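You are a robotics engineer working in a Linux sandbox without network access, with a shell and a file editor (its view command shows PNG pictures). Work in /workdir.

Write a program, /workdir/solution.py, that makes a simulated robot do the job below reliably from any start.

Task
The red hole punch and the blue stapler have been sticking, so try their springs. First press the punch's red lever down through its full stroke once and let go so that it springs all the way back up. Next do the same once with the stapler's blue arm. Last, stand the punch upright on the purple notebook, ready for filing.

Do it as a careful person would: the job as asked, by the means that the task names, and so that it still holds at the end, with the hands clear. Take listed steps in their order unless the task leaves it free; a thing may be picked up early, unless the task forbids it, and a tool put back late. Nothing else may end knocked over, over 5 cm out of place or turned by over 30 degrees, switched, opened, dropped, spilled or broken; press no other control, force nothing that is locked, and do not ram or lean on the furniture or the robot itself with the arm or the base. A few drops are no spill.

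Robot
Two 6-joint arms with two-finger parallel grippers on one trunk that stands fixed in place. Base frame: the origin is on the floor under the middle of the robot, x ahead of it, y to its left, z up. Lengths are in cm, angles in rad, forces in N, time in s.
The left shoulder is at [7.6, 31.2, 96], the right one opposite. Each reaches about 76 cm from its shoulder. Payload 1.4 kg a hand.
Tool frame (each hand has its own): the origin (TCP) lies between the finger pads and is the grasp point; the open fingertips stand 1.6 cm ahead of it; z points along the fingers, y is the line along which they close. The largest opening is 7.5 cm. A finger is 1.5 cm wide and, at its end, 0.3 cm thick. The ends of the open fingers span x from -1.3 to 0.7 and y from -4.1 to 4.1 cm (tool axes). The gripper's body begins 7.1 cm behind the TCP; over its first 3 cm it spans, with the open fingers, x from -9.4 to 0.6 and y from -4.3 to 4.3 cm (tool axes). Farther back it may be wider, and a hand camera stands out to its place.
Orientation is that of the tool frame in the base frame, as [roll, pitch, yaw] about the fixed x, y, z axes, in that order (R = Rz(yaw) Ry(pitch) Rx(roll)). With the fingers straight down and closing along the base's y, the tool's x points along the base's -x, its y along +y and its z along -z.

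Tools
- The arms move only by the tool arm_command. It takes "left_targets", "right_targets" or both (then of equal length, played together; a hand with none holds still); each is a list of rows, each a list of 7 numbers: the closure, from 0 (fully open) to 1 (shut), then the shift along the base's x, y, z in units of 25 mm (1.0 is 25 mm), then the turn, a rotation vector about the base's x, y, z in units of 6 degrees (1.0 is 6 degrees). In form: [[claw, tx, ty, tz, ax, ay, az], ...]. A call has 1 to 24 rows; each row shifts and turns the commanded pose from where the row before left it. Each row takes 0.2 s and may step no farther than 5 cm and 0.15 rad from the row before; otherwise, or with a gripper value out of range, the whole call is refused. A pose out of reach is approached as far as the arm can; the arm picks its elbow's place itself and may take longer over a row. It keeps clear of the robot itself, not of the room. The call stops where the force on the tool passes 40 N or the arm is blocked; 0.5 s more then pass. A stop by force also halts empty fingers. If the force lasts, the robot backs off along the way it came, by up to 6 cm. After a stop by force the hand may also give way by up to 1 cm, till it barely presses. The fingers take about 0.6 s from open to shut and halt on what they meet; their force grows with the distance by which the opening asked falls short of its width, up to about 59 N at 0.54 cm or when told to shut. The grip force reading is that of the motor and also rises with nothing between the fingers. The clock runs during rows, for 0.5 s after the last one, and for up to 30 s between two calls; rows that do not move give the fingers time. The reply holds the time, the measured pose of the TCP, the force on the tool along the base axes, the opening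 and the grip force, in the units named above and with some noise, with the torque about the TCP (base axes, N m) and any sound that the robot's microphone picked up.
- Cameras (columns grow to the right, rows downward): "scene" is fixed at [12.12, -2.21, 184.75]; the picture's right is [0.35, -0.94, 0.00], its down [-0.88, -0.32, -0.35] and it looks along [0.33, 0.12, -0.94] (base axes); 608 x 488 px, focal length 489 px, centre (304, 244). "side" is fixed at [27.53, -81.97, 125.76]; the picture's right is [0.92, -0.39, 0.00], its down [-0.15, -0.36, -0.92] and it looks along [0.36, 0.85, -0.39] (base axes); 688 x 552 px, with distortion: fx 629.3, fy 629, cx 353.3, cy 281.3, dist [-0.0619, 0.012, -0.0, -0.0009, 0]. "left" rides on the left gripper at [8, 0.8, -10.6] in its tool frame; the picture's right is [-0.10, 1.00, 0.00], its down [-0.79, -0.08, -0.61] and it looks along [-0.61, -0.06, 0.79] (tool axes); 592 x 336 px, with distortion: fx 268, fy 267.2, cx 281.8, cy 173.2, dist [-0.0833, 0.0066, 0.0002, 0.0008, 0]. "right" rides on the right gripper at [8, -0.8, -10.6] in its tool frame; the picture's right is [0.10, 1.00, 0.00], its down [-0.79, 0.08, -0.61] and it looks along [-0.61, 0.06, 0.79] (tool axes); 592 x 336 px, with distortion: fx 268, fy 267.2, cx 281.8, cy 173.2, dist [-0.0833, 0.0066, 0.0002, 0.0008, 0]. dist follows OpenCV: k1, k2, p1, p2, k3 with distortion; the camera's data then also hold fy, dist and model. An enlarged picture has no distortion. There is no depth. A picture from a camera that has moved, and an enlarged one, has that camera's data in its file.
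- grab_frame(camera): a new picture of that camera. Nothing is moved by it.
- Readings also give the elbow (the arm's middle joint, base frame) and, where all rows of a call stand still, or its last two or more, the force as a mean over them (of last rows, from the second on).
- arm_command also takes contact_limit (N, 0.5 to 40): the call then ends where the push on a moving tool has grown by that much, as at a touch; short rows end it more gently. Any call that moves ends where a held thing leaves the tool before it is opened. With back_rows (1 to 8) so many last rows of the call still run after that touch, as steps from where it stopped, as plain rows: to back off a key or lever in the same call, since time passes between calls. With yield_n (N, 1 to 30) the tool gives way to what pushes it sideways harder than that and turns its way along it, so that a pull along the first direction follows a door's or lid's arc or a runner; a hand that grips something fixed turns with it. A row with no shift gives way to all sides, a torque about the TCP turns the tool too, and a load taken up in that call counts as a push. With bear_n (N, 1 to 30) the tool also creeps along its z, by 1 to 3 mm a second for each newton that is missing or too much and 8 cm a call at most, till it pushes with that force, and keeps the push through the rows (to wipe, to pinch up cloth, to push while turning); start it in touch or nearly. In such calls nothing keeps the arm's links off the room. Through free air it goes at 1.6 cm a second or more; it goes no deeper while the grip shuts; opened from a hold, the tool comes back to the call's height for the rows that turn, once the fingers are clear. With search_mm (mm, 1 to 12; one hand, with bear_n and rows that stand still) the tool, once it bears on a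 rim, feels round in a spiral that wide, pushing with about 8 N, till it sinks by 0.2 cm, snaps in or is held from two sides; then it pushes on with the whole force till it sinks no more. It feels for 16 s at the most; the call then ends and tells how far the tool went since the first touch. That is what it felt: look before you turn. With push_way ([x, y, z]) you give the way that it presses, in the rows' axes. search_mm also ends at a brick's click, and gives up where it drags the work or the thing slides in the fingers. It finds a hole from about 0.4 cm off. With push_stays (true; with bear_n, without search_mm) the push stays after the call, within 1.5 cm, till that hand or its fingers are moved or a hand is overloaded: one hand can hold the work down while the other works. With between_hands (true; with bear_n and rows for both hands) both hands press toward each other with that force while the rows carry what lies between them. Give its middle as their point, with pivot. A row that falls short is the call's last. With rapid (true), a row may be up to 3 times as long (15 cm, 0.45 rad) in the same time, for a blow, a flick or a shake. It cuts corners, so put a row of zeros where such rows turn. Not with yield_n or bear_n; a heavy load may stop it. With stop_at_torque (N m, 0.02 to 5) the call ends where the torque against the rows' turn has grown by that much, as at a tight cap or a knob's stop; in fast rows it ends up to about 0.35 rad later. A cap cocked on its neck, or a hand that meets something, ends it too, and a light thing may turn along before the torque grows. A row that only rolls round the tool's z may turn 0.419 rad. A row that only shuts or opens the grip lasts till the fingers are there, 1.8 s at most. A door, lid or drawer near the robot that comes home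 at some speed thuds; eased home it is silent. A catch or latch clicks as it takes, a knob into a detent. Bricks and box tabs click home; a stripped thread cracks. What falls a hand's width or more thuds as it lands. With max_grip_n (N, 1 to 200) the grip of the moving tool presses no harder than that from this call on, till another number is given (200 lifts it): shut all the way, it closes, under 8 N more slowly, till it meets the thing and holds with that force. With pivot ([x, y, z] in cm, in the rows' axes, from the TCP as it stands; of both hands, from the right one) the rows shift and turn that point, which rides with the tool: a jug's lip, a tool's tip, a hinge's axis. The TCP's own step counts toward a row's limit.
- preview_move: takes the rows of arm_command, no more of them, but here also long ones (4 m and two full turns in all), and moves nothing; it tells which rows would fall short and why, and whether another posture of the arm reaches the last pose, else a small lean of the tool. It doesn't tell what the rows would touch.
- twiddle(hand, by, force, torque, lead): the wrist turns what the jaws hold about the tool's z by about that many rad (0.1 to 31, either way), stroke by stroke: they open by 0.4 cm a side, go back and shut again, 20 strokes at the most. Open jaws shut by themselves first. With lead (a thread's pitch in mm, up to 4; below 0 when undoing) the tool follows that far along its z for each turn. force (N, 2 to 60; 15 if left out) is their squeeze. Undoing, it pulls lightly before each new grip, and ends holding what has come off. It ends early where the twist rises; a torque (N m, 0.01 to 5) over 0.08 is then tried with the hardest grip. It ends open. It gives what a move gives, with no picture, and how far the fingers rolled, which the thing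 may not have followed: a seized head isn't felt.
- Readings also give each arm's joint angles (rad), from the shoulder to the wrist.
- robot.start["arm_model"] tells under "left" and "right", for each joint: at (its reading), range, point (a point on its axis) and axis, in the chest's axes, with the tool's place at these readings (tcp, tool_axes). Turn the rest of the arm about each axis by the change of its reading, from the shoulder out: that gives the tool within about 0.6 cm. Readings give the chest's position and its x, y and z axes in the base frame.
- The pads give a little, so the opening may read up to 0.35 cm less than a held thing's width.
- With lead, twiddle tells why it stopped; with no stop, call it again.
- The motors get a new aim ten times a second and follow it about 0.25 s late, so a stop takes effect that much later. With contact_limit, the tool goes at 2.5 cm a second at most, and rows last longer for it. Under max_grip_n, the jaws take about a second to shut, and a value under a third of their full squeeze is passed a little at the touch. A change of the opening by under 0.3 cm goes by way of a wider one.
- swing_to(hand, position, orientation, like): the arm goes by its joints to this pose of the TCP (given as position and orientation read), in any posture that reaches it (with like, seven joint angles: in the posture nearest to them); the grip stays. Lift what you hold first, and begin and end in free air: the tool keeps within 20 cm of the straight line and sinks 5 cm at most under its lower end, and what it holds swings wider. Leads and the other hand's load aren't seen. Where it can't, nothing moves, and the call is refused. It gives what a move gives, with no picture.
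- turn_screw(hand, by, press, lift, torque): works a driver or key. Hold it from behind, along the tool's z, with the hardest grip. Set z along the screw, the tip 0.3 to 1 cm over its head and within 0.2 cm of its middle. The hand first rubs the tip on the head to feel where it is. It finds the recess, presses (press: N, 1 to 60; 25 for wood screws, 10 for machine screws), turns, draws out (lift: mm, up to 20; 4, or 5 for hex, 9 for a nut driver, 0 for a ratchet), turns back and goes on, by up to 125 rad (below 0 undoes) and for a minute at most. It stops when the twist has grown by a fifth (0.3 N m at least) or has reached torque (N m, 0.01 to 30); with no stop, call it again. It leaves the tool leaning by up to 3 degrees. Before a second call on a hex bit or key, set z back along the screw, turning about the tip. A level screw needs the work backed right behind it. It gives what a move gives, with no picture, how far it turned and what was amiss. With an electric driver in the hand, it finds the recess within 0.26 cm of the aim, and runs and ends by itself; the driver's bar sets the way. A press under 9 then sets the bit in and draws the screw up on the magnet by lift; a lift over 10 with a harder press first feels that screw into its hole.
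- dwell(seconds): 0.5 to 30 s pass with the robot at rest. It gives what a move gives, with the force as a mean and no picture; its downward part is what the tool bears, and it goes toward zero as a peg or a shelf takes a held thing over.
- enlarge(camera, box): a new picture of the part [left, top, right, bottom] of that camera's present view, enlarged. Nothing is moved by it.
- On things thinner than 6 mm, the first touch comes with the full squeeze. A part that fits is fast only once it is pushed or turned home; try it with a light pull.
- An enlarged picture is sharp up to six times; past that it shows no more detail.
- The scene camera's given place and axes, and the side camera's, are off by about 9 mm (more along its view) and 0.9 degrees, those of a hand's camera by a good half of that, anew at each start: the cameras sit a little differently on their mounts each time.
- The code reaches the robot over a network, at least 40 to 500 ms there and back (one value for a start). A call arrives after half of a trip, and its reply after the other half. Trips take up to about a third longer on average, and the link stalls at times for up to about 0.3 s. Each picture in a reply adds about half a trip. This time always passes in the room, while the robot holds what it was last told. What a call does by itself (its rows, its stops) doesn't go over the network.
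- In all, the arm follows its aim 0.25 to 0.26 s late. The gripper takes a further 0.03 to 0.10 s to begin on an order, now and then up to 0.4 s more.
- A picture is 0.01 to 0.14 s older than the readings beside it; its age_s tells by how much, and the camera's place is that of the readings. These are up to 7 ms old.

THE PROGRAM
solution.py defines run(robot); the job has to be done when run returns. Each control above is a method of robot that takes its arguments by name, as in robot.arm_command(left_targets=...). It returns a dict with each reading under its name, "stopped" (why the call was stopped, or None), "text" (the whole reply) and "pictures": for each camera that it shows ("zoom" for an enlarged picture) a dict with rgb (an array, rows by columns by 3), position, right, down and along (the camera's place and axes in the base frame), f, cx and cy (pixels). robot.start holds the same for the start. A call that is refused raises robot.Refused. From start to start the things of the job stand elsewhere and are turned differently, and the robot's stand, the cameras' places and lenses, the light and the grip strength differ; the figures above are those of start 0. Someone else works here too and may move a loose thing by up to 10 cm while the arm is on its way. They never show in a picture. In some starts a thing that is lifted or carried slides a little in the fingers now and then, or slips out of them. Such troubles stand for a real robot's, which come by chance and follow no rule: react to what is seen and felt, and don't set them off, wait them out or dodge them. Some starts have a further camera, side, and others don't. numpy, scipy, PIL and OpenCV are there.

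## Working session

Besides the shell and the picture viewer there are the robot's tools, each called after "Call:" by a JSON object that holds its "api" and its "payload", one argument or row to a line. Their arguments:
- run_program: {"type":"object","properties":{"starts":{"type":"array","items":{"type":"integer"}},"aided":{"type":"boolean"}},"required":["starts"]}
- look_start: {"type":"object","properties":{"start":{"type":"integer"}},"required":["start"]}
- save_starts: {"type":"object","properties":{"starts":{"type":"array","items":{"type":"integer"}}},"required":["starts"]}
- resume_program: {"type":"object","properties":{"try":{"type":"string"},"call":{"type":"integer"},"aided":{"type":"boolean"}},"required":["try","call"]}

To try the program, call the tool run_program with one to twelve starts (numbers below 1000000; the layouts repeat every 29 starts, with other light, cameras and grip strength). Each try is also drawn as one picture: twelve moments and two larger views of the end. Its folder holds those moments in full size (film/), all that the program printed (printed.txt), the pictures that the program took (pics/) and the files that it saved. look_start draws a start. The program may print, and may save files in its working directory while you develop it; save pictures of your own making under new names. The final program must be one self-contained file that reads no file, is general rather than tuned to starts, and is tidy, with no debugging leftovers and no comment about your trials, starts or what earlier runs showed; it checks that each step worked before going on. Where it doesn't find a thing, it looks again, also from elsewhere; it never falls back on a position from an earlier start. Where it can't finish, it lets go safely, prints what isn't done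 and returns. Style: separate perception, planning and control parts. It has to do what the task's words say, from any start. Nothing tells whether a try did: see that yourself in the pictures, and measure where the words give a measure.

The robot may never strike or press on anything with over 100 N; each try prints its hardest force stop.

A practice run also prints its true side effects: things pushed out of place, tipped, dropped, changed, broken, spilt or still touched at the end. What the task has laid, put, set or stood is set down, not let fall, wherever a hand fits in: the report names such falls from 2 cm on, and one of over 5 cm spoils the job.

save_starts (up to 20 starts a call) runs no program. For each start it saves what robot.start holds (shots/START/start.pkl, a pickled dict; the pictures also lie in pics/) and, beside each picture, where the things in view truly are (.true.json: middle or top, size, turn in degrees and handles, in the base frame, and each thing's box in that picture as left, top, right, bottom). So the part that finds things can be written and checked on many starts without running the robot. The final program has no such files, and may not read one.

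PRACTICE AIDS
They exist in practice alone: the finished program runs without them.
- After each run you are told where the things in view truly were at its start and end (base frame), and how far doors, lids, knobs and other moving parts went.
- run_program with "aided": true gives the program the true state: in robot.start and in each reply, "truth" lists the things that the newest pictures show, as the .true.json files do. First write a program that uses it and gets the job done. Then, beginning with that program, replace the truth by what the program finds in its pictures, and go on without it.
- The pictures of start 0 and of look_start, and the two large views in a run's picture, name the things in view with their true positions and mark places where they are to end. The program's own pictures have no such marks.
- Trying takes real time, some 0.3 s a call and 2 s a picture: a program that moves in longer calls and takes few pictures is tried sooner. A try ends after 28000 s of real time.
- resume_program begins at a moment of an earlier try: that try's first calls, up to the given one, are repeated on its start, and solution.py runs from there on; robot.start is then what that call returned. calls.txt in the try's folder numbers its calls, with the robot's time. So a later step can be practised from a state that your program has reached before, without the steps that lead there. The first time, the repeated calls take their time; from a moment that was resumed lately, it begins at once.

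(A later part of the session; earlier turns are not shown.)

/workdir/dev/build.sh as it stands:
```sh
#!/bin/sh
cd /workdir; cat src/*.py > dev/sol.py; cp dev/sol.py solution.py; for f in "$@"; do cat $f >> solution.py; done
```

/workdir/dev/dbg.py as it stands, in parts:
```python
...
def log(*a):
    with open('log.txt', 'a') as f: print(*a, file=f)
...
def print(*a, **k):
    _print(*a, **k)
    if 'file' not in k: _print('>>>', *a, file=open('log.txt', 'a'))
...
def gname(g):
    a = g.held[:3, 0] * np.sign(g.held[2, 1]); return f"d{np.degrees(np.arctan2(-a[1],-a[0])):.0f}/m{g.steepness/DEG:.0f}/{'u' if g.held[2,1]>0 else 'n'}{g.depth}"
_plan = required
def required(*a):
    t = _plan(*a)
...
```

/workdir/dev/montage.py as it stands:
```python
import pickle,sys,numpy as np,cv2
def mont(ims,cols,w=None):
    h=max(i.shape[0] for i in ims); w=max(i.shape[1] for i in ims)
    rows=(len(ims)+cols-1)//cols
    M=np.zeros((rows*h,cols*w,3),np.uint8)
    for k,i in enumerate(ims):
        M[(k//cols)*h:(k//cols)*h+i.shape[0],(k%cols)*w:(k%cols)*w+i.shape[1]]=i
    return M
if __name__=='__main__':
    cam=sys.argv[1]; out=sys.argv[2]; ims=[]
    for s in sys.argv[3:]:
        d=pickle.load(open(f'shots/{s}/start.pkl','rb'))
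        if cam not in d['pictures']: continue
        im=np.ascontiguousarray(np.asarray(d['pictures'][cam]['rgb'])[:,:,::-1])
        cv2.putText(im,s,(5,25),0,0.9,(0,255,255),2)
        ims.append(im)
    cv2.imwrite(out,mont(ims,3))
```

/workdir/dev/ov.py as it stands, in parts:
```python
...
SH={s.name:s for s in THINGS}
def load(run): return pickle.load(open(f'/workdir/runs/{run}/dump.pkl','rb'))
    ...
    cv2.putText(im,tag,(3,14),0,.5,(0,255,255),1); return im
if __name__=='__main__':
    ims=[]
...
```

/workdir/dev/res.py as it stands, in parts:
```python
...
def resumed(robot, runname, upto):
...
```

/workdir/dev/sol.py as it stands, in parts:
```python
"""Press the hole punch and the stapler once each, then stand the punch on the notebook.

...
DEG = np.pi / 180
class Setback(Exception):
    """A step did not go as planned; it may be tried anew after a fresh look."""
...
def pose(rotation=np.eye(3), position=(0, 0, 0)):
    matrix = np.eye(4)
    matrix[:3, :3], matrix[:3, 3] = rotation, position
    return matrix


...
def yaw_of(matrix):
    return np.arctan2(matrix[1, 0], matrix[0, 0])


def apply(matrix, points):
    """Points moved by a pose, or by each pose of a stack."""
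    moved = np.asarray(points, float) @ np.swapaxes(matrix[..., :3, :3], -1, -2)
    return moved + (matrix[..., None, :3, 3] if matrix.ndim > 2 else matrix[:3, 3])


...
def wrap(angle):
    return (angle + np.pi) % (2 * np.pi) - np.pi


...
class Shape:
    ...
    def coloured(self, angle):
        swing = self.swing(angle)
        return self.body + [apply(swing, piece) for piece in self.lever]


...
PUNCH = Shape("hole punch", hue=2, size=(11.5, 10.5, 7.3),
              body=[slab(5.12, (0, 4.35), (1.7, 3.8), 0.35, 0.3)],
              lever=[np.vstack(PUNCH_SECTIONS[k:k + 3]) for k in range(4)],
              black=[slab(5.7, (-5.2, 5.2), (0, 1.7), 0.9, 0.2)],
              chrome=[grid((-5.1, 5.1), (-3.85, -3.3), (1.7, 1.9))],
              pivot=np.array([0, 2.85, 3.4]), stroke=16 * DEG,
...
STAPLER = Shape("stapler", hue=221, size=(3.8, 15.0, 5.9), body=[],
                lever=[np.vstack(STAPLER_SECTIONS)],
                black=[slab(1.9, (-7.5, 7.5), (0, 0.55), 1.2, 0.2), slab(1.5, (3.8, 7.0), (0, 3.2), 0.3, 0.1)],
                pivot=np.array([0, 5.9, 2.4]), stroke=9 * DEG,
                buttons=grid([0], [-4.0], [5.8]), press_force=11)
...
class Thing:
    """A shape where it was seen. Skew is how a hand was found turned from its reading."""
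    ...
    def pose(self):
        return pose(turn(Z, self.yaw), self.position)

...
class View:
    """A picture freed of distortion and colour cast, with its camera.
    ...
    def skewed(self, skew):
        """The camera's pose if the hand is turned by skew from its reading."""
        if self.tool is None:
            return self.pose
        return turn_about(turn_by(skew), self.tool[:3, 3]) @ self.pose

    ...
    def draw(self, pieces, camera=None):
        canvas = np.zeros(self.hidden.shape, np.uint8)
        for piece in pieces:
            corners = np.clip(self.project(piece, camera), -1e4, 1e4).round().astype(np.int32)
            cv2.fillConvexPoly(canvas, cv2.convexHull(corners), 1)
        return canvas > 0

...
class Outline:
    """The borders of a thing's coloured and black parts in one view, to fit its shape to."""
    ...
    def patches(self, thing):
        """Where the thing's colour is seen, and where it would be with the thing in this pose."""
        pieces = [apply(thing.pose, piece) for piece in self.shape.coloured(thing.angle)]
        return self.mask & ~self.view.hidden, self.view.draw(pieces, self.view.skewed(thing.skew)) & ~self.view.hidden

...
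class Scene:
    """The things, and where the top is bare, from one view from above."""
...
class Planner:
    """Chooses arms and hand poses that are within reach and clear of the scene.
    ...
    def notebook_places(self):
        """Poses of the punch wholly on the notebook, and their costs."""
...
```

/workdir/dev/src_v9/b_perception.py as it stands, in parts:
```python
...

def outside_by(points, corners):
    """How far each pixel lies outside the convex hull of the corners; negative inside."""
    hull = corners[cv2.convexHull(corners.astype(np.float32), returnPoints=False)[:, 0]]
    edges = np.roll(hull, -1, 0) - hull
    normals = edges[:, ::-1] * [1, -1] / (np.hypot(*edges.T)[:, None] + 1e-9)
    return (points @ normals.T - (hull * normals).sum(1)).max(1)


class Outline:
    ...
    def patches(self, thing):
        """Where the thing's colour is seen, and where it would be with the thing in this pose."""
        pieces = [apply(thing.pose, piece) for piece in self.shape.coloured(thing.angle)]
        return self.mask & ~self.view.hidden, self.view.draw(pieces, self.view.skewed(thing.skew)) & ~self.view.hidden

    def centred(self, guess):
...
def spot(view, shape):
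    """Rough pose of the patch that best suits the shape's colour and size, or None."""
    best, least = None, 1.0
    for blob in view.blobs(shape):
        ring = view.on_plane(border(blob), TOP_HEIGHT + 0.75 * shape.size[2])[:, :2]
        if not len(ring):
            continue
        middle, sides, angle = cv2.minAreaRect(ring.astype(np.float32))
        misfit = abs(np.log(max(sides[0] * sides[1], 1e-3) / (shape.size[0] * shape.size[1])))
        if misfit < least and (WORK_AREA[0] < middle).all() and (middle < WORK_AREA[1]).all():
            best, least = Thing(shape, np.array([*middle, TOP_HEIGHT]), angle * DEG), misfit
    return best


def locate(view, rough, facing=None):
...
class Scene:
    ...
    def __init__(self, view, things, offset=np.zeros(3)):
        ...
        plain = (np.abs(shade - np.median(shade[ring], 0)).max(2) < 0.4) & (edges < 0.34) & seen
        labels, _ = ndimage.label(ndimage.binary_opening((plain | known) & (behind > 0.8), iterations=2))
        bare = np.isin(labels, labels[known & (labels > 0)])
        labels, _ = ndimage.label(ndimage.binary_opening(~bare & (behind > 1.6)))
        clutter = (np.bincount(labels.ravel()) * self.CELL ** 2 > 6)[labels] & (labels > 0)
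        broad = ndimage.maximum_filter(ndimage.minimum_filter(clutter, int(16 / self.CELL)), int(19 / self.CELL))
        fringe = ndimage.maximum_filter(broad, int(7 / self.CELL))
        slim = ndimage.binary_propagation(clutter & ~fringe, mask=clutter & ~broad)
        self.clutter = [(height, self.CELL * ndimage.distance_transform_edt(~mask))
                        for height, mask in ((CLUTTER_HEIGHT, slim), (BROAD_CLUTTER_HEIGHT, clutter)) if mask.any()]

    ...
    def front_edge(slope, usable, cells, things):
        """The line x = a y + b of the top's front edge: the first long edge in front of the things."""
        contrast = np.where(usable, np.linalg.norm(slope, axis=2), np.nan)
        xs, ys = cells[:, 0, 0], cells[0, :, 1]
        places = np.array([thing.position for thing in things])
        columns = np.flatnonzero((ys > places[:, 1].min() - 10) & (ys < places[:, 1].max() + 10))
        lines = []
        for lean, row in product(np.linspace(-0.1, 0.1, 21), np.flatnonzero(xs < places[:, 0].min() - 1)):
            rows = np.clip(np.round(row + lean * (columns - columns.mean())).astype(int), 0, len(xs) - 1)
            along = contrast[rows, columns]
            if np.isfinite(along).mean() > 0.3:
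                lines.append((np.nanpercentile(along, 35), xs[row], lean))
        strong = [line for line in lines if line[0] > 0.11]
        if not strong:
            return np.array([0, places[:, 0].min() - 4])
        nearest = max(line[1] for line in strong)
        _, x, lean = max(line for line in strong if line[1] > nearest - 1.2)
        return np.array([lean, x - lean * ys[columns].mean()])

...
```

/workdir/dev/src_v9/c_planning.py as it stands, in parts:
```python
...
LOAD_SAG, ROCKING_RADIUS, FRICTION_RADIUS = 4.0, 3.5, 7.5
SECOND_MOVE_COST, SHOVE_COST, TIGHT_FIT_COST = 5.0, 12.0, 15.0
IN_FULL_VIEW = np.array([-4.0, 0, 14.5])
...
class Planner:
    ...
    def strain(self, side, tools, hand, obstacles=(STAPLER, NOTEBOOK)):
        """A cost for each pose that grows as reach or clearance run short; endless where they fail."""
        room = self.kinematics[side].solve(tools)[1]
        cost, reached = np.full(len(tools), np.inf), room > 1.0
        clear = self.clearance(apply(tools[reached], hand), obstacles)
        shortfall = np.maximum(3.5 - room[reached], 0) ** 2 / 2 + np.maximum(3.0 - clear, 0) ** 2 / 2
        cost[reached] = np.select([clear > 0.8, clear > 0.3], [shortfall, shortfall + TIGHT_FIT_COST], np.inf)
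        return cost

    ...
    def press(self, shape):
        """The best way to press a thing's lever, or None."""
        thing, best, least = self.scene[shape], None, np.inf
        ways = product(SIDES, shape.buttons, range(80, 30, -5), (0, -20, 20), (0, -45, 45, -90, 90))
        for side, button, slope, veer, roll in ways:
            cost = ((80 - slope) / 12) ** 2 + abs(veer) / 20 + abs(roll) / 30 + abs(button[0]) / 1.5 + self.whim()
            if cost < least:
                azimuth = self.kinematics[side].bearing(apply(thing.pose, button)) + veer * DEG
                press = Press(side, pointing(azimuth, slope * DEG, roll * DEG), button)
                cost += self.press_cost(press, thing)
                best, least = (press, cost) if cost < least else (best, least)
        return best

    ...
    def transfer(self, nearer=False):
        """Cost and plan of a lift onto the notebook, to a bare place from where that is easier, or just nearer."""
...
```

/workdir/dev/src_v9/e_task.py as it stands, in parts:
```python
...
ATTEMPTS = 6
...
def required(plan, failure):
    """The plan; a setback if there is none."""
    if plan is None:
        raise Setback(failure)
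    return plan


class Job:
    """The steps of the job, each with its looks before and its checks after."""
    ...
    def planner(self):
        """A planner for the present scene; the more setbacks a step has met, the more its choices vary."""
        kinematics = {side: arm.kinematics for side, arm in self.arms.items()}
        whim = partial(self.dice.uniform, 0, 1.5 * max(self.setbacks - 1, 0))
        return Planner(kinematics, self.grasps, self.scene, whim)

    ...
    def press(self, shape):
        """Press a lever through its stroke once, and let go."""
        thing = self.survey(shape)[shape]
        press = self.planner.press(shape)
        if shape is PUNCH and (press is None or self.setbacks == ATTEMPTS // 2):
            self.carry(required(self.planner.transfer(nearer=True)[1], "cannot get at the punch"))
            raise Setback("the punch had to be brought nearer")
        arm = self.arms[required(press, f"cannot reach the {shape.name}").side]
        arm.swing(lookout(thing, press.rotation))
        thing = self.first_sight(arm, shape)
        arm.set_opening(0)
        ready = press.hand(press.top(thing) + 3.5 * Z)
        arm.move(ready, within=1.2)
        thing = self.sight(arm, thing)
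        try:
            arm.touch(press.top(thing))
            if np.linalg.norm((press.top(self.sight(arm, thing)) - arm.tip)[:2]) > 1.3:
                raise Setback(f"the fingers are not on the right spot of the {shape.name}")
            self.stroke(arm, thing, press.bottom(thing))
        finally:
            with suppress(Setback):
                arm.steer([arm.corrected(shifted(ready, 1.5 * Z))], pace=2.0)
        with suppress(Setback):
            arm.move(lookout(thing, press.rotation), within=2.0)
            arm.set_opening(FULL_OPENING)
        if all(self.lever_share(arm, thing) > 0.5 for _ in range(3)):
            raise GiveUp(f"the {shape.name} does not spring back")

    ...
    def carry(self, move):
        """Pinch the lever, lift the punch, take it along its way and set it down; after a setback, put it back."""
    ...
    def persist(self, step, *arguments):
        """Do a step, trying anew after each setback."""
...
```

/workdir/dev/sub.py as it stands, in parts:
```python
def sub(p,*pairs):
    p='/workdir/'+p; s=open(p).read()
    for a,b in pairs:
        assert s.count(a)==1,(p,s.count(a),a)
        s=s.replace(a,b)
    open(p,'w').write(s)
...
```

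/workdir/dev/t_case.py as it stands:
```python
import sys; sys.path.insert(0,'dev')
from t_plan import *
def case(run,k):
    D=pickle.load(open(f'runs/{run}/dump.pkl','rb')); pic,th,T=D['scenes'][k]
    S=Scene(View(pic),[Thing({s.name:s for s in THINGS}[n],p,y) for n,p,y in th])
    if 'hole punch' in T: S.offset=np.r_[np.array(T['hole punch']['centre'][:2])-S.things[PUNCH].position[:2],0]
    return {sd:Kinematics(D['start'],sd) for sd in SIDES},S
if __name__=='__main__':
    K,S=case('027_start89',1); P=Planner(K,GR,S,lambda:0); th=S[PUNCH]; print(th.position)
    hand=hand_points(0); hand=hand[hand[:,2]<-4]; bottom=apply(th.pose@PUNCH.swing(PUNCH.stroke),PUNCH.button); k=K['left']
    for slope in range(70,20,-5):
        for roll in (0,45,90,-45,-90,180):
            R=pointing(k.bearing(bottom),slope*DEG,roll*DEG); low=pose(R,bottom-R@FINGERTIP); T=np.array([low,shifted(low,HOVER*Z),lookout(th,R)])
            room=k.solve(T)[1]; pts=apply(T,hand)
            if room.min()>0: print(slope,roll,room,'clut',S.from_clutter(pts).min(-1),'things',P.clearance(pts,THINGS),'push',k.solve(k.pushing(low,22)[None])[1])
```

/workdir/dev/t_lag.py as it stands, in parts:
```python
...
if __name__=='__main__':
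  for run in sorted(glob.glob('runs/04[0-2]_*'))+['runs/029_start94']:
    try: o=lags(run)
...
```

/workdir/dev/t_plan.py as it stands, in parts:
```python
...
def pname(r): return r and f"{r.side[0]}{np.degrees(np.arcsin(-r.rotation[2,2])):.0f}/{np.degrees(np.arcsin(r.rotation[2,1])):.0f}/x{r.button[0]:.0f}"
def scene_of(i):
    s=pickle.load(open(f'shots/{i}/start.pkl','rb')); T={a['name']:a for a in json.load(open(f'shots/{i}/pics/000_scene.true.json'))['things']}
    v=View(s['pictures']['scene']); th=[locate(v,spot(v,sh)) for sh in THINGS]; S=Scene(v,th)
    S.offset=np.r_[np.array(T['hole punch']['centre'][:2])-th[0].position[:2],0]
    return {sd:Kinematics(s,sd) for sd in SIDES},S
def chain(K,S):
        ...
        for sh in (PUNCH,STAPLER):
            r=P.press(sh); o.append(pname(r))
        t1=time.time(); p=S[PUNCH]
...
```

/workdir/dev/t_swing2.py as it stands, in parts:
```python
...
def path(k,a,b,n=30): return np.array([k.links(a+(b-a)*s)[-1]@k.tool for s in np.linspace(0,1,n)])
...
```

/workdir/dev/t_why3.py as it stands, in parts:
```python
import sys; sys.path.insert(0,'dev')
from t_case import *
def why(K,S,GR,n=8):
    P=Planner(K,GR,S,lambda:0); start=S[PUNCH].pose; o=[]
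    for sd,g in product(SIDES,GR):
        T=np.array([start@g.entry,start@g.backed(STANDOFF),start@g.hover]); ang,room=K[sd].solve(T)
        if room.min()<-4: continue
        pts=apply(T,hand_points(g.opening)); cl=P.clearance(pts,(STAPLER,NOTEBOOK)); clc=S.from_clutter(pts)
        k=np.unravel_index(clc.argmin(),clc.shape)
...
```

```bash
cd /workdir && cat > dev/t_chr.py <<'E'
import sys,glob; sys.path.insert(0,'dev')
from ov import *
from multiprocessing import Pool
def one(run):
    try: D=load(run)
    except Exception: return []
    out=[]
    for f in D['fits']:
        if f['name']!='hole punch' or f['n'] not in D.get('views',{}) or f['true'] is None: continue
        try:
            v=View(*D['views'][f['n']]); th=Thing(PUNCH,*f['found']); ol=Outline(v,PUNCH,f['guess'][0])
        except Exception as e: continue
        seen,drawn=ol.patches(th); m=lambda s,d:(d&s).sum()/max(s.sum()+.5*(d&~s).sum(),1)
        ch=v.draw([apply(th.pose,p) for p in PUNCH.chrome],v.skewed(th.skew)); ch2=ndimage.binary_dilation(ch,iterations=2)
        bl=v.draw([apply(th.pose,p) for p in PUNCH.black],v.skewed(th.skew))
        good=np.linalg.norm((th.position-f['true'][0])[:2])<2.5 and abs(wrap(th.yaw-f['true'][1]*DEG))<12*DEG
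        out.append((run,f['n'],good,f['spread'][0],m(seen,drawn),m(seen&(drawn|~ch),drawn),m(seen&(drawn|~ch2),drawn),m(seen&(drawn|~bl),drawn)))
    return out
if __name__=='__main__':
    runs=[r[5:] for r in sorted(glob.glob('runs/03[5-9]_*')+glob.glob('runs/04[0-2]_*'))]
    R=sum(Pool(2).map(one,runs),[]); pickle.dump(R,open('dev/chr.pkl','wb'))
    A=np.array([r[2:] for r in R],float)
    for name,sel in (('good first',(A[:,0]==1)&(A[:,1]==3)),('good other',(A[:,0]==1)&(A[:,1]!=3)),('wrong',A[:,0]==0)):
        print(name,sel.sum()); print(np.percentile(A[sel,2:],(0,2,5,20,50,80,95,100),axis=0).T)
    for r in sorted((r for r in R if r[2]),key=lambda r:r[4])[:25]: print(r[0],r[1],r[3],np.array(r[4:]))
E
sh dev/build.sh; time python3 dev/t_chr.py
```

```text
good first 96
[[0.43 0.76 0.82 0.95 0.97 0.98 0.99 0.99]
 [0.47 0.85 0.88 0.96 0.97 0.98 0.99 0.99]
 [0.49 0.88 0.91 0.96 0.97 0.98 0.99 0.99]
 [0.64 0.93 0.93 0.96 0.98 0.99 0.99 0.99]]
good other 309
[[0.74 0.77 0.81 0.93 0.97 0.98 0.99 1.  ]
 [0.8  0.84 0.86 0.94 0.97 0.98 0.99 1.  ]
 [0.8  0.85 0.87 0.94 0.97 0.99 0.99 1.  ]
 [0.8  0.92 0.93 0.95 0.98 0.99 0.99 1.  ]]
wrong 307
[[0.   0.   0.37 0.54 0.64 0.74 0.87 0.95]
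 [0.   0.   0.38 0.55 0.65 0.75 0.87 0.95]
 [0.   0.   0.39 0.56 0.66 0.76 0.87 0.95]
 [0.   0.   0.47 0.6  0.7  0.82 0.89 0.96]]
037_start232 16 3.0 [0.43 0.47 0.49 0.64]
041_start264 24 0.6 [0.74 0.82 0.83 0.86]
042_start297 17 3.0 [0.75 0.84 0.88 0.97]
041_start270 28 0.6 [0.75 0.82 0.84 0.9 ]
037_start241 102 1.0 [0.75 0.83 0.83 0.94]
041_start261 25 0.6 [0.75 0.82 0.85 0.92]
041_start270 12 0.6 [0.76 0.83 0.86 0.91]
042_start297 25 3.0 [0.76 0.85 0.9  0.96]
037_start241 93 0.6 [0.77 0.84 0.85 0.95]
041_start264 43 0.6 [0.77 0.84 0.86 0.93]
042_start297 9 3.0 [0.77 0.86 0.91 0.96]
041_start268 12 0.6 [0.78 0.84 0.87 0.93]
041_start261 10 0.6 [0.78 0.84 0.87 0.95]
041_start261 7 3.0 [0.79 0.87 0.9  0.93]
037_start251 69 0.6 [0.79 0.84 0.86 0.93]
042_start301 72 0.6 [0.79 0.87 0.87 0.95]
037_start241 52 0.6 [0.8 0.8 0.8 0.8]
037_start241 90 0.6 [0.8  0.86 0.88 0.94]
042_start301 69 0.6 [0.8  0.86 0.88 0.95]
042_start293 70 0.6 [0.81 0.85 0.86 0.95]
042_start293 67 0.6 [0.81 0.84 0.85 0.95]
042_start253 104 0.6 [0.81 0.87 0.88 0.95]
042_start297 131 0.6 [0.82 0.89 0.9  0.95]
036_start16 18 0.6 [0.83 0.86 0.87 0.91]
040_start253 138 0.6 [0.83 0.87 0.88 0.94]
real	0m35.246s
user	1m5.839s
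sys	0m2.688s
```

```bash
cd /workdir && python3 - <<'E'
import sys; sys.path.insert(0,'dev')
from sub import *
sub('src/b_perception.py',
('''        """Where the thing's colour is seen, and where it would be with the thing in this pose."""
        pieces = [apply(thing.pose, piece) for piece in self.shape.coloured(thing.angle)]
        return self.mask & ~self.view.hidden, self.view.draw(pieces, self.view.skewed(thing.skew)) & ~self.view.hidden
''','''        """Where the thing's colour is seen, mirrorings aside, and where it would be with the thing in this pose."""
        drawn, chrome = (self.view.draw([apply(thing.pose, piece) for piece in pieces], self.view.skewed(thing.skew))
                         for pieces in (self.shape.coloured(thing.angle), self.shape.chrome))
        counted = ~self.view.hidden & (drawn | ~ndimage.binary_dilation(chrome, iterations=2))
        return self.mask & counted, drawn & counted
'''),
('''        self.clutter = [(height, self.CELL * ndimage.distance_transform_edt(~mask))
''','''        self.clutter = [(height, self.CELL * signed_distance(mask))
'''),
('''def outside_by(points''','''def signed_distance(mask):
    """How far each cell lies outside the mask; negative inside."""
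    return ndimage.distance_transform_edt(~mask) - ndimage.distance_transform_edt(mask)


def outside_by(points'''))
sub('src/c_planning.py',
('''        cost[reached] = np.select([clear > 0.8, clear > 0.3], [shortfall, shortfall + TIGHT_FIT_COST], np.inf)
''','''        tightness = np.select([clear > 0.8, clear > 0.3, clear > -0.5], [0, 1, 2], np.inf)
        cost[reached] = shortfall + tightness * TIGHT_FIT_COST
'''),
('''        """The best way to press a thing's lever, or None."""''','''        """Cost and plan of the best way to press a thing's lever; under a shallow hand the soft arm gives too much."""'''),
('''            cost = ((80 - slope) / 12) ** 2 + abs(veer) / 20 + abs(roll) / 30 + abs(button[0]) / 1.5 + self.whim()
''','''            cost = ((80 - slope) / 12) ** 2 + 2 * max(50 - slope, 0) + self.whim()
            cost += abs(veer) / 20 + abs(roll) / 30 + abs(button[0]) / 1.5
'''),
('''        return best

    def grasp_costs''','''        return least, best

    def grasp_costs'''))
sub('dev/t_plan.py',('r=P.press(sh); o.append(pname(r))','c,r=P.press(sh); o.append(f"{pname(r)}({c:.1f})")'))
E
sh dev/build.sh; python3 dev/t_plan.py $(seq 0 21)
```

```text
396
0 l75/0/x0(0.4) l65/-17/x0(3.3) [56.6 20.1] b-30: NONE 0.1s 2.8s
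1 l55/0/x0(4.4) l65/0/x0(1.6) [62.6 21.5] b99: l d-90/m55/u1.75 ->[54.6 27.5] b75 h10 | r d-15/m10/n2.2 ->NB b0 h16 0.3s 19.8s
2 l55/-35/x0(7.6) l55/0/x0(4.3) [66.7 22.7] b-133: l d105/m45/n2.2 ->[58.7 18.7] b-90 h11 | l d44/m0/n2.2 ->NB b-80 h16 0.8s 13.1s
3 l75/0/x0(0.2) l65/0/x0(1.6) [53.4 26.9] b-58: l d44/m10/n2.2 ->NB b-90 h16 0.1s 3.3s
4 l70/0/x0(1.2) l65/0/x0(1.6) [56.1 25.2] b99: r d-44/m10/n2.2 ->NB b10 h16 0.1s 2.6s
5 l65/0/x0(2.7) l55/35/x0(8.0) [61.5 31.5] b-63: l d44/m0/n2.2 ->NB b-90 h16 0.3s 2.3s
6 l75/0/x0(0.2) l65/0/x0(2.9) [52.  19.6] b87: r d-29/m10/n2.2 ->NB b0 h16 0.1s 2.2s
7 l60/30/x0(6.0) l55/0/x0(4.8) [69.2 24.6] b-25: l d15/m10/u2.2 ->[59.2 16.6] b0 h13 | r d15/m0/n2.2 ->NB b-10 h16 0.9s 9.9s
8 l60/0/x0(2.8) l65/0/x0(1.6) [63.4 27.3] b28: l d-15/m0/u2.2 ->NB b-10 h16 0.3s 2.4s
9 l65/0/x0(1.6) l60/0/x0(2.8) [60.9 27. ] b31: l d-15/m0/n2.2 ->NB b0 h16 0.3s 3.4s
10 l55/-35/x0(7.3) l60/0/x0(2.8) [66.7 17.7] b83: r d-59/m10/n1.75 ->NB b20 h16 1.1s 11.4s
11 l70/0/x0(0.7) l60/0/x0(4.1) [59.  24.9] b-19: l d0/m0/n2.2 ->NB b-10 h16 0.2s 2.8s
12 l75/0/x0(0.2) l65/0/x0(1.6) [51.4 24.4] b-102: l d90/m35/n2.2 ->NB b-90 h16 0.1s 6.3s
13 l75/0/x0(0.2) l65/0/x0(1.8) [54.3 20.7] b18: r d0/m0/n2.2 ->NB b-10 h16 0.1s 3.1s
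14 l70/0/x0(1.3) l65/0/x0(1.6) [58.4 28.5] b66: l d-44/m0/u2.2 ->NB b0 h16 0.1s 1.7s
15 l70/0/x0(0.7) l60/0/x0(2.8) [57.7 22. ] b6: l d15/m0/u2.2 ->NB b-60 h16 0.1s 2.0s
16 l65/0/x0(2.3) l50/0/x0(7.1) [61.4 21. ] b36: l d-29/m10/n2.2 ->NB b0 h16 0.6s 2.4s
17 l60/0/x0(4.2) l70/0/x0(1.0) [65.7 30.5] b35: l d-15/m10/n2.2 ->NB b0 h16 0.3s 1.3s
18 l65/0/x0(1.6) l60/0/x0(2.8) [61.3 24. ] b-36: l d59/m10/n2.2 ->NB b-90 h16 0.3s 2.4s
19 l70/0/x0(0.8) l60/0/x0(2.8) [55.5 25. ] b98: r d-29/m0/n2.2 ->NB b0 h16 0.3s 2.5s
20 l55/0/x0(4.4) l50/0/x0(6.2) [63.2 24.9] b95: l d-90/m35/n2.2 ->[53.2 24.9] b60 h8 | r d-29/m0/u2.2 ->NB b10 h16 0.7s 17.4s
21 l55/0/x0(5.2) l65/0/x0(1.6) [64.8 25. ] b-99: l d90/m35/u2.2 ->[54.8 23. ] b-60 h8 | l d29/m0/n2.2 ->NB b-80 h16 0.4s 17.8s
```

```bash
cd /workdir && cat > /tmp/t0.py <<'E'
import sys; sys.path.insert(0,'dev')
from t_why3 import *
K,S=scene_of(0); print(S.front, [(t.shape.name,t.position,t.yaw/DEG,t.match) for t in S.things.values()])
P=Planner(K,GR,S,lambda:0); print(len(P.notebook_places[0]), P.notebook_places[1].min() if len(P.notebook_places[0]) else None)
why(K,S,GR,4)
E
python3 /tmp/t0.py; ls runs | grep -E "_start(0|29|58|87|232|261)$"
```

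```text
[ 0.  34.8] [('hole punch', array([58.8, 22.6, 80. ]), np.float64(-120.04652992228829), np.float64(0.9641085497519697)), ('stapler', array([61.2,  7.1, 80. ]), np.float64(-89.79380688446518), np.float64(0.9730941704035875)), ('notebook', array([ 65.3, -25.8,  80. ]), np.float64(179.9517192207225), np.float64(0.9881882925134619))]
340 0.0
   left d29/m55/n1.3 [3.8 3.5 3.4] [3.7 4.3 5.8] [ 6.5  2.3 -9.5] [47.9 12.6 93.8] [3.9]
   left d15/m55/n1.3 [6.6 6.7 5.8] [3.2 4.9 8.1] [-9.   6.7 -5.9] [48.6 31.2 90.2] [6.]
   left d15/m55/n1.75 [6.6 6.7 5.9] [2.9 5.4 8. ] [-9.   6.7 -5.9] [49.1 31.1 89.9] [6.]
   left d29/m45/n2.2 [4.1 3.8 3.6] [2.8 3.6 4.9] [ 6.5  2.3 -9.5] [46.9 12.8 92.2] [4.1]
003_start0
008_start0
015_start0
022_start0
027_start87
037_start232
041_start261
042_start232
```

View /workdir/shots/0/pics/000_scene.png

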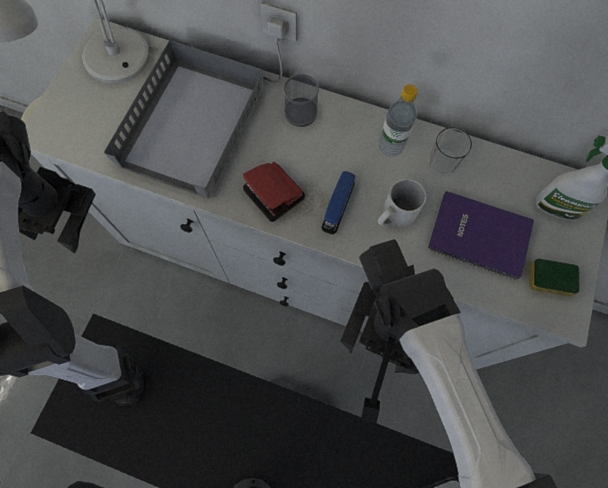

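```bash
cd /workdir && cat > dev/t_edge.py <<'E'
import sys,glob; sys.path.insert(0,'dev')
from ov import *
from multiprocessing import Pool
import sol
REC=[]
def front_edge(slope, usable, cells, things):
    contrast = np.where(usable, np.linalg.norm(slope, axis=2), np.nan)
    xs, ys = cells[:, 0, 0], cells[0, :, 1]
    places = np.array([thing.position for thing in things])
    columns = np.flatnonzero((ys > places[:, 1].min() - 10) & (ys < places[:, 1].max() + 10))
    prof={}
    for lean, row in product(np.linspace(-0.1, 0.1, 21), np.flatnonzero(xs < places[:, 0].min() - 1)):
        rows = np.clip(np.round(row + lean * (columns - columns.mean())).astype(int), 0, len(xs) - 1)
        along = contrast[rows, columns]
        if np.isfinite(along).mean() > 0.3: prof[xs[row]]=max(prof.get(xs[row],0),np.nanpercentile(along, 35))
    REC.append(prof)
    return ORIG(slope, usable, cells, things)
ORIG=Scene.front_edge; Scene.front_edge=staticmethod(front_edge)
def one(run):
    try: D=load(run); pic,th,T=D['scenes'][0]
    except Exception: return None
    if 'stapler' not in T or len(th)<3: return None
    S=Scene(View(pic),[Thing(SH[n],p,y) for n,p,y in th]); prof=REC[-1]
    off=S.things[STAPLER].position[0]-T['stapler']['centre'][0]; edge=T['stapler']['centre'][0]-12.3+off
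    xs=np.array(list(prof)); v=np.array(list(prof.values()))
    return run,np.polyval(S.front,5)-edge,v[np.abs(xs-edge)<1.6].max(),v[xs>edge+1.8].max() if (xs>edge+1.8).any() else 0, v[xs<edge-1.8].max()
if __name__=='__main__':
    runs=[r[5:] for r in sorted(glob.glob('runs/0*'))]
    R=[r for r in Pool(2).map(one,runs) if r]; A=np.array([r[1:] for r in R]); print(len(R)); np.set_printoptions(precision=3)
    print(np.percentile(A,(0,2,5,20,50,80,95,100),axis=0).T)
    for r in sorted(R,key=lambda r:r[2])[:14]: print(r[0],np.array(r[1:]))
    print()
    for r in sorted(R,key=lambda r:-r[3])[:6]: print(r[0],np.array(r[1:]))
E
time python3 dev/t_edge.py
```

```text
45
[[-1.045 -0.819 -0.776 -0.353 -0.033  0.121  0.244  0.435]
 [ 0.153  0.157  0.161  0.223  0.491  0.823  0.921  1.061]
 [ 0.015  0.015  0.016  0.024  0.04   0.047  0.055  0.078]
 [ 0.045  0.047  0.055  0.064  0.538  1.087  1.163  1.352]]
015_start6 [0.435 0.153 0.021 0.892]
037_start232 [-0.424  0.157  0.041  0.849]
042_start232 [-0.424  0.16   0.04   0.85 ]
036_start186 [0.061 0.164 0.02  1.097]
032_start186 [0.061 0.165 0.02  1.097]
026_start67 [0.153 0.172 0.023 0.846]
042_start305 [-0.124  0.184  0.046  0.877]
037_start251 [-0.033  0.202  0.03   0.94 ]
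042_start296 [0.186 0.208 0.031 1.052]
037_start249 [0.265 0.227 0.043 1.352]
027_start97 [-0.133  0.252  0.029  0.911]
026_start64 [0.251 0.254 0.022 1.122]
025_start35 [0.125 0.261 0.026 1.168]
037_start247 [0.12  0.284 0.025 1.241]

037_start252 [-0.027  0.707  0.078  0.066]
042_start310 [-1.045  0.819  0.068  0.145]
037_start250 [-0.203  0.752  0.055  0.066]
030_start117 [-0.011  0.707  0.052  0.083]
037_start248 [0.079 0.592 0.051 0.844]
015_start1 [-0.355  0.934  0.048  0.059]
real	0m10.430s
user	0m16.408s
sys	0m1.879s
```

```bash
cd /workdir && sed -i "s/if 'stapler' not in T or len(th)<3/if len(th)<3/; s/off=S.things\[STAPLER\].position\[0\]-T\['stapler'\]\['centre'\]\[0\]; edge=T\['stapler'\]\['centre'\]\[0\]-12.3+off/edge=S.things[STAPLER].position[0]-12.3/" dev/t_edge.py && python3 dev/t_edge.py
```

```text
115
[[-1.045 -0.79  -0.776 -0.356 -0.074  0.153  0.265  0.501]
 [ 0.128  0.134  0.154  0.217  0.488  0.852  0.962  1.072]
 [ 0.013  0.013  0.015  0.018  0.027  0.042  0.051  0.078]
 [ 0.027  0.044  0.051  0.067  0.746  1.031  1.219  1.427]]
030_start118 [0.257 0.128 0.037 0.745]
022_start0 [-0.407  0.132  0.052  0.756]
015_start0 [-0.41   0.132  0.052  0.755]
030_start128 [-0.076  0.138  0.024  1.082]
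011_start4 [-0.105  0.153  0.022  0.992]
015_start6 [0.435 0.153 0.021 0.892]
042_start293 [-0.018  0.154  0.018  0.837]
042_start311 [-0.172  0.156  0.027  0.745]
037_start232 [-0.424  0.157  0.041  0.849]
042_start232 [-0.424  0.16   0.04   0.85 ]
022_start10 [-0.423  0.164  0.032  0.926]
036_start186 [0.061 0.164 0.02  1.097]
032_start186 [0.061 0.165 0.02  1.097]
023_start10 [-0.422  0.17   0.033  0.927]

037_start252 [-0.027  0.707  0.078  0.066]
042_start310 [-1.045  0.819  0.068  0.145]
037_start250 [-0.203  0.752  0.055  0.066]
022_start0 [-0.407  0.132  0.052  0.756]
030_start117 [-0.011  0.707  0.052  0.083]
015_start0 [-0.41   0.132  0.052  0.755]
```

```bash
cd /workdir && sed -i 's/if line\[0\] > 0.11\]/if line[0] > 0.1]/' src/b_perception.py && sh dev/build.sh && cat > /tmp/t1.py <<'E'
import sys; sys.path.insert(0,'dev')
from t_why3 import *
from multiprocessing import Pool
ORIG=Scene.front_edge
def one(run):
    Scene.front_edge=staticmethod(ORIG); K,S=case(run,0); a=chain(K,S); f=S.front
    Scene.front_edge=staticmethod(lambda sl,*r: ORIG(sl*0.35,*r)); K,S=case(run,0)
    return f'{run} {f} {a}\n      {S.front} {pname(Planner(K,GR,S,lambda:0).press(PUNCH)[1])} {pname(Planner(K,GR,S,lambda:0).press(STAPLER)[1])} {chain(K,S)}'
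for r in Pool(2).map(one,'030_start118 022_start0 030_start128 011_start4 015_start6 042_start293 042_start311 022_start10 036_start186 026_start67'.split()): print(r)
E
python3 /tmp/t1.py
```

```text
030_start118 [ 0.  51.6] l d90/m45/n1.3 ->NB b-100 h16
      [ 0. 46.] l55/35/x0 l60/-21/x0 l d90/m45/n1.3 ->NB b-90 h16
022_start0 [ 0.  48.4] r d44/m0/n2.2 ->NB b-80 h16
      [ 0.  34.4] l75/0/x0 l65/-17/x0 l d-0/m35/u2.2 ->[56.6 22.1] b45 h11 | r d-0/m20/u2.2 ->NB b0 h16
030_start128 [ 0.  46.8] l d90/m35/n2.2 ->NB b-90 h16
      [ 0.  37.2] l75/0/x0 l65/0/x0 l d44/m45/n1.75 ->[59.4 26.4] b-45 h18 | l d44/m45/u2.2 ->NB b-100 h16
011_start4 [ 0.  47.6] r d-44/m10/n2.2 ->NB b10 h16
      [ 0.  33.6] l70/0/x0 l70/-14/x0 l d-44/m45/u2.2 ->[64.1 25.2] b30 h10 | l d-15/m10/n2.2 ->NB b0 h16
015_start6 [ 0.  47.6] r d-29/m10/n2.2 ->NB b0 h16
      [ 0. 36.] l75/0/x0 l65/-17/x0 r d-29/m35/u2.2 ->NB b30 h16
042_start293 [ 0.  48.4] l d29/m0/n2.2 ->NB b-70 h16
      [ 0.  40.4] l75/0/x0 l65/0/x0 l d59/m20/n1.3 ->NB b-80 h16
042_start311 [-0.  46.8] l d90/m35/u2.2 ->[54.8 21. ] b-60 h8 | l d29/m0/n2.2 ->NB b-90 h16
      [-0. 34.] l55/0/x0 l70/14/x0 l d105/m35/n2.2 ->NB b-100 h16
022_start10 [-0.  46.4] r d-59/m10/n1.75 ->NB b20 h16
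      [ 0.  38.8] l55/-35/x0 l65/-17/x0 l d-90/m45/n2.2 ->[62.7 19.7] b75 h9 | r d-15/m20/n2.2 ->NB b10 h16
036_start186 [ 0. 46.] l d90/m35/n2.2 ->NB b-90 h16
      [ 0. 34.] l80/0/x0 l70/14/x0 l d29/m45/n2.2 ->NB b-40 h16
026_start67 [ 0.  53.6] l d-15/m0/n2.2 ->NB b0 h16
      [ 0.  41.6] l70/0/x-2 l60/0/x0 l d-29/m35/n1.75 ->NB b0 h16
```

```bash
cd /workdir && python3 - <<'E'
import sys; sys.path.insert(0,'dev')
from sub import *
sub('src/e_task.py',
('''        press = self.planner.press(shape)
        if shape is PUNCH and (press is None or self.setbacks == ATTEMPTS // 2):
            self.carry(required(self.planner.transfer(nearer=True)[1], "cannot get at the punch"))
            raise Setback("the punch had to be brought nearer")
''','''        cost, press = self.planner.press(shape)
        awkward = shape is PUNCH and cost * (1 + self.setbacks / 2) > AWKWARD_PRESS_COST
        if awkward and (move := self.planner.transfer(nearer=True)[1]):
            self.carry(move)
            raise Setback("the punch had to be brought nearer")
'''))
sub('src/c_planning.py',('SECOND_MOVE_COST, SHOVE_COST, TIGHT_FIT_COST = 5.0, 12.0, 15.0','SECOND_MOVE_COST, SHOVE_COST, AWKWARD_PRESS_COST, TIGHT_FIT_COST = 5.0, 12.0, 12.0, 15.0'))
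s=open('dev/dbg.py').read()
s=s.replace("_plan = required\n","_carry = Job.carry\ndef carry(self, t):\n    g = t.goal; log('CARRY', t.side, gname(t.grasp), g[:3, 3], f'yaw {yaw_of(g)/DEG:.0f}'); return _carry(self, t)\nJob.carry = carry\n_plan = required\n")
open('dev/dbg.py','w').write(s)
E
cat > dev/x9.py <<'E'

CASE = ('042_start292', 22)
def experiment(robot):
    job = resumed(robot, *CASE); job.offsets = [np.array([0.62, 0.26, 0])]
    job.persist(job.press, PUNCH); job.persist(job.press, STAPLER); job.persist(job.shelve); print('Done')
E
sh dev/build.sh dev/dbg.py dev/res.py dev/x9.py; python3 dev/lint.py; cat > /tmp/t2.py <<'E'
import sys; sys.path.insert(0,'dev')
from t_why3 import *
for k in (1,3):
    K,S=case('042_start292',k); P=Planner(K,GR,S,lambda:0); c,p=P.press(PUNCH); t0=time.time(); c2,t=P.transfer(nearer=True)
    print(c,pname(p),c2,t and (gname(t.grasp),t.goal[:3,3],yaw_of(t.goal)/DEG),time.time()-t0)
E
python3 /tmp/t2.py
```

```text
unused ['_', '__getitem__', '__init__', '__setitem__', 'run']
undefined []
1593 lines 
13.120774140834083 l50/40/x2 49.64619610716825 ('d136/m55/n2.2', array([60.4, 23.9, 80. ]), np.float64(165.0)) 4.799511909484863
13.50055275896306 l50/40/x2 66.95389923052463 ('d136/m55/n2.2', array([60.6, 24.1, 80. ]), np.float64(165.0)) 5.217127799987793
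```

Call:
{"api": "resume_program", "payload": {
  "try": "042_start292",
  "call": 22,
  "aided": true
}}

```text
start 292: the program ran to its end; ended at 267 s after 151 calls; force stops 0; side effects: none; picture: runs/045_start292/film.png
truly, at the start (base frame, cm): hole punch lever middle [67.4, 23.5, 85.8], turned to -0.0 degrees (shut 0.0, open 16.0); stapler arm middle [64.1, 10.0, 84.1], turned to -0.0 degrees (shut 0.0, open 9.0); hole punch middle [66.7, 22.7, 81.9], turned 137.0 degrees; notebook middle [65.5, -23.1, 80.6], turned 89.0 degrees; sponge middle [63.7, -40.0, 81.6]; mug middle [65.7, -3.0, 84.7], turned 150.0 degrees; spray bottle middle [81.7, -38.0, 93.5], turned -90.0 degrees; spray bottle trigger middle [81.7, -34.3, 102.5], turned to -0.0 degrees (shut 0.0, open 20.0)
truly, at the end (base frame, cm): hole punch lever middle [63.2, -21.4, 87.1], turned to -0.0 degrees (shut 0.0, open 16.0); stapler arm middle [64.1, 10.0, 84.1], turned to -0.0 degrees (shut 0.0, open 9.0); hole punch middle [63.0, -22.4, 83.2], turned 170.0 degrees; notebook middle [65.5, -23.1, 80.6], turned 89.0 degrees
truly, parts that move: hole punch lever turns from 0 (shut) to 16 (open) degrees: -0 at the start, -0 to 16 on the way, -0 at the end; stapler arm turns from 0 (shut) to 9 (open) degrees: -0 at the start, -0 to 9 on the way, -0 at the end; spray bottle trigger turns from 0 (shut) to 20 (open) degrees: -0 at the start, -0 to -0 on the way, -0 at the end; top sideboard drawer slides from 0 (shut) to 308 (open) mm: 0 at the start, 0 to 0 on the way, 0 at the end
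Trying again: the left arm stopped: stopped in row 10 (left hand): the held thing left the tool; the commanded pose is now the measured one
Trying again: the punch had to be brought nearer
Done
```

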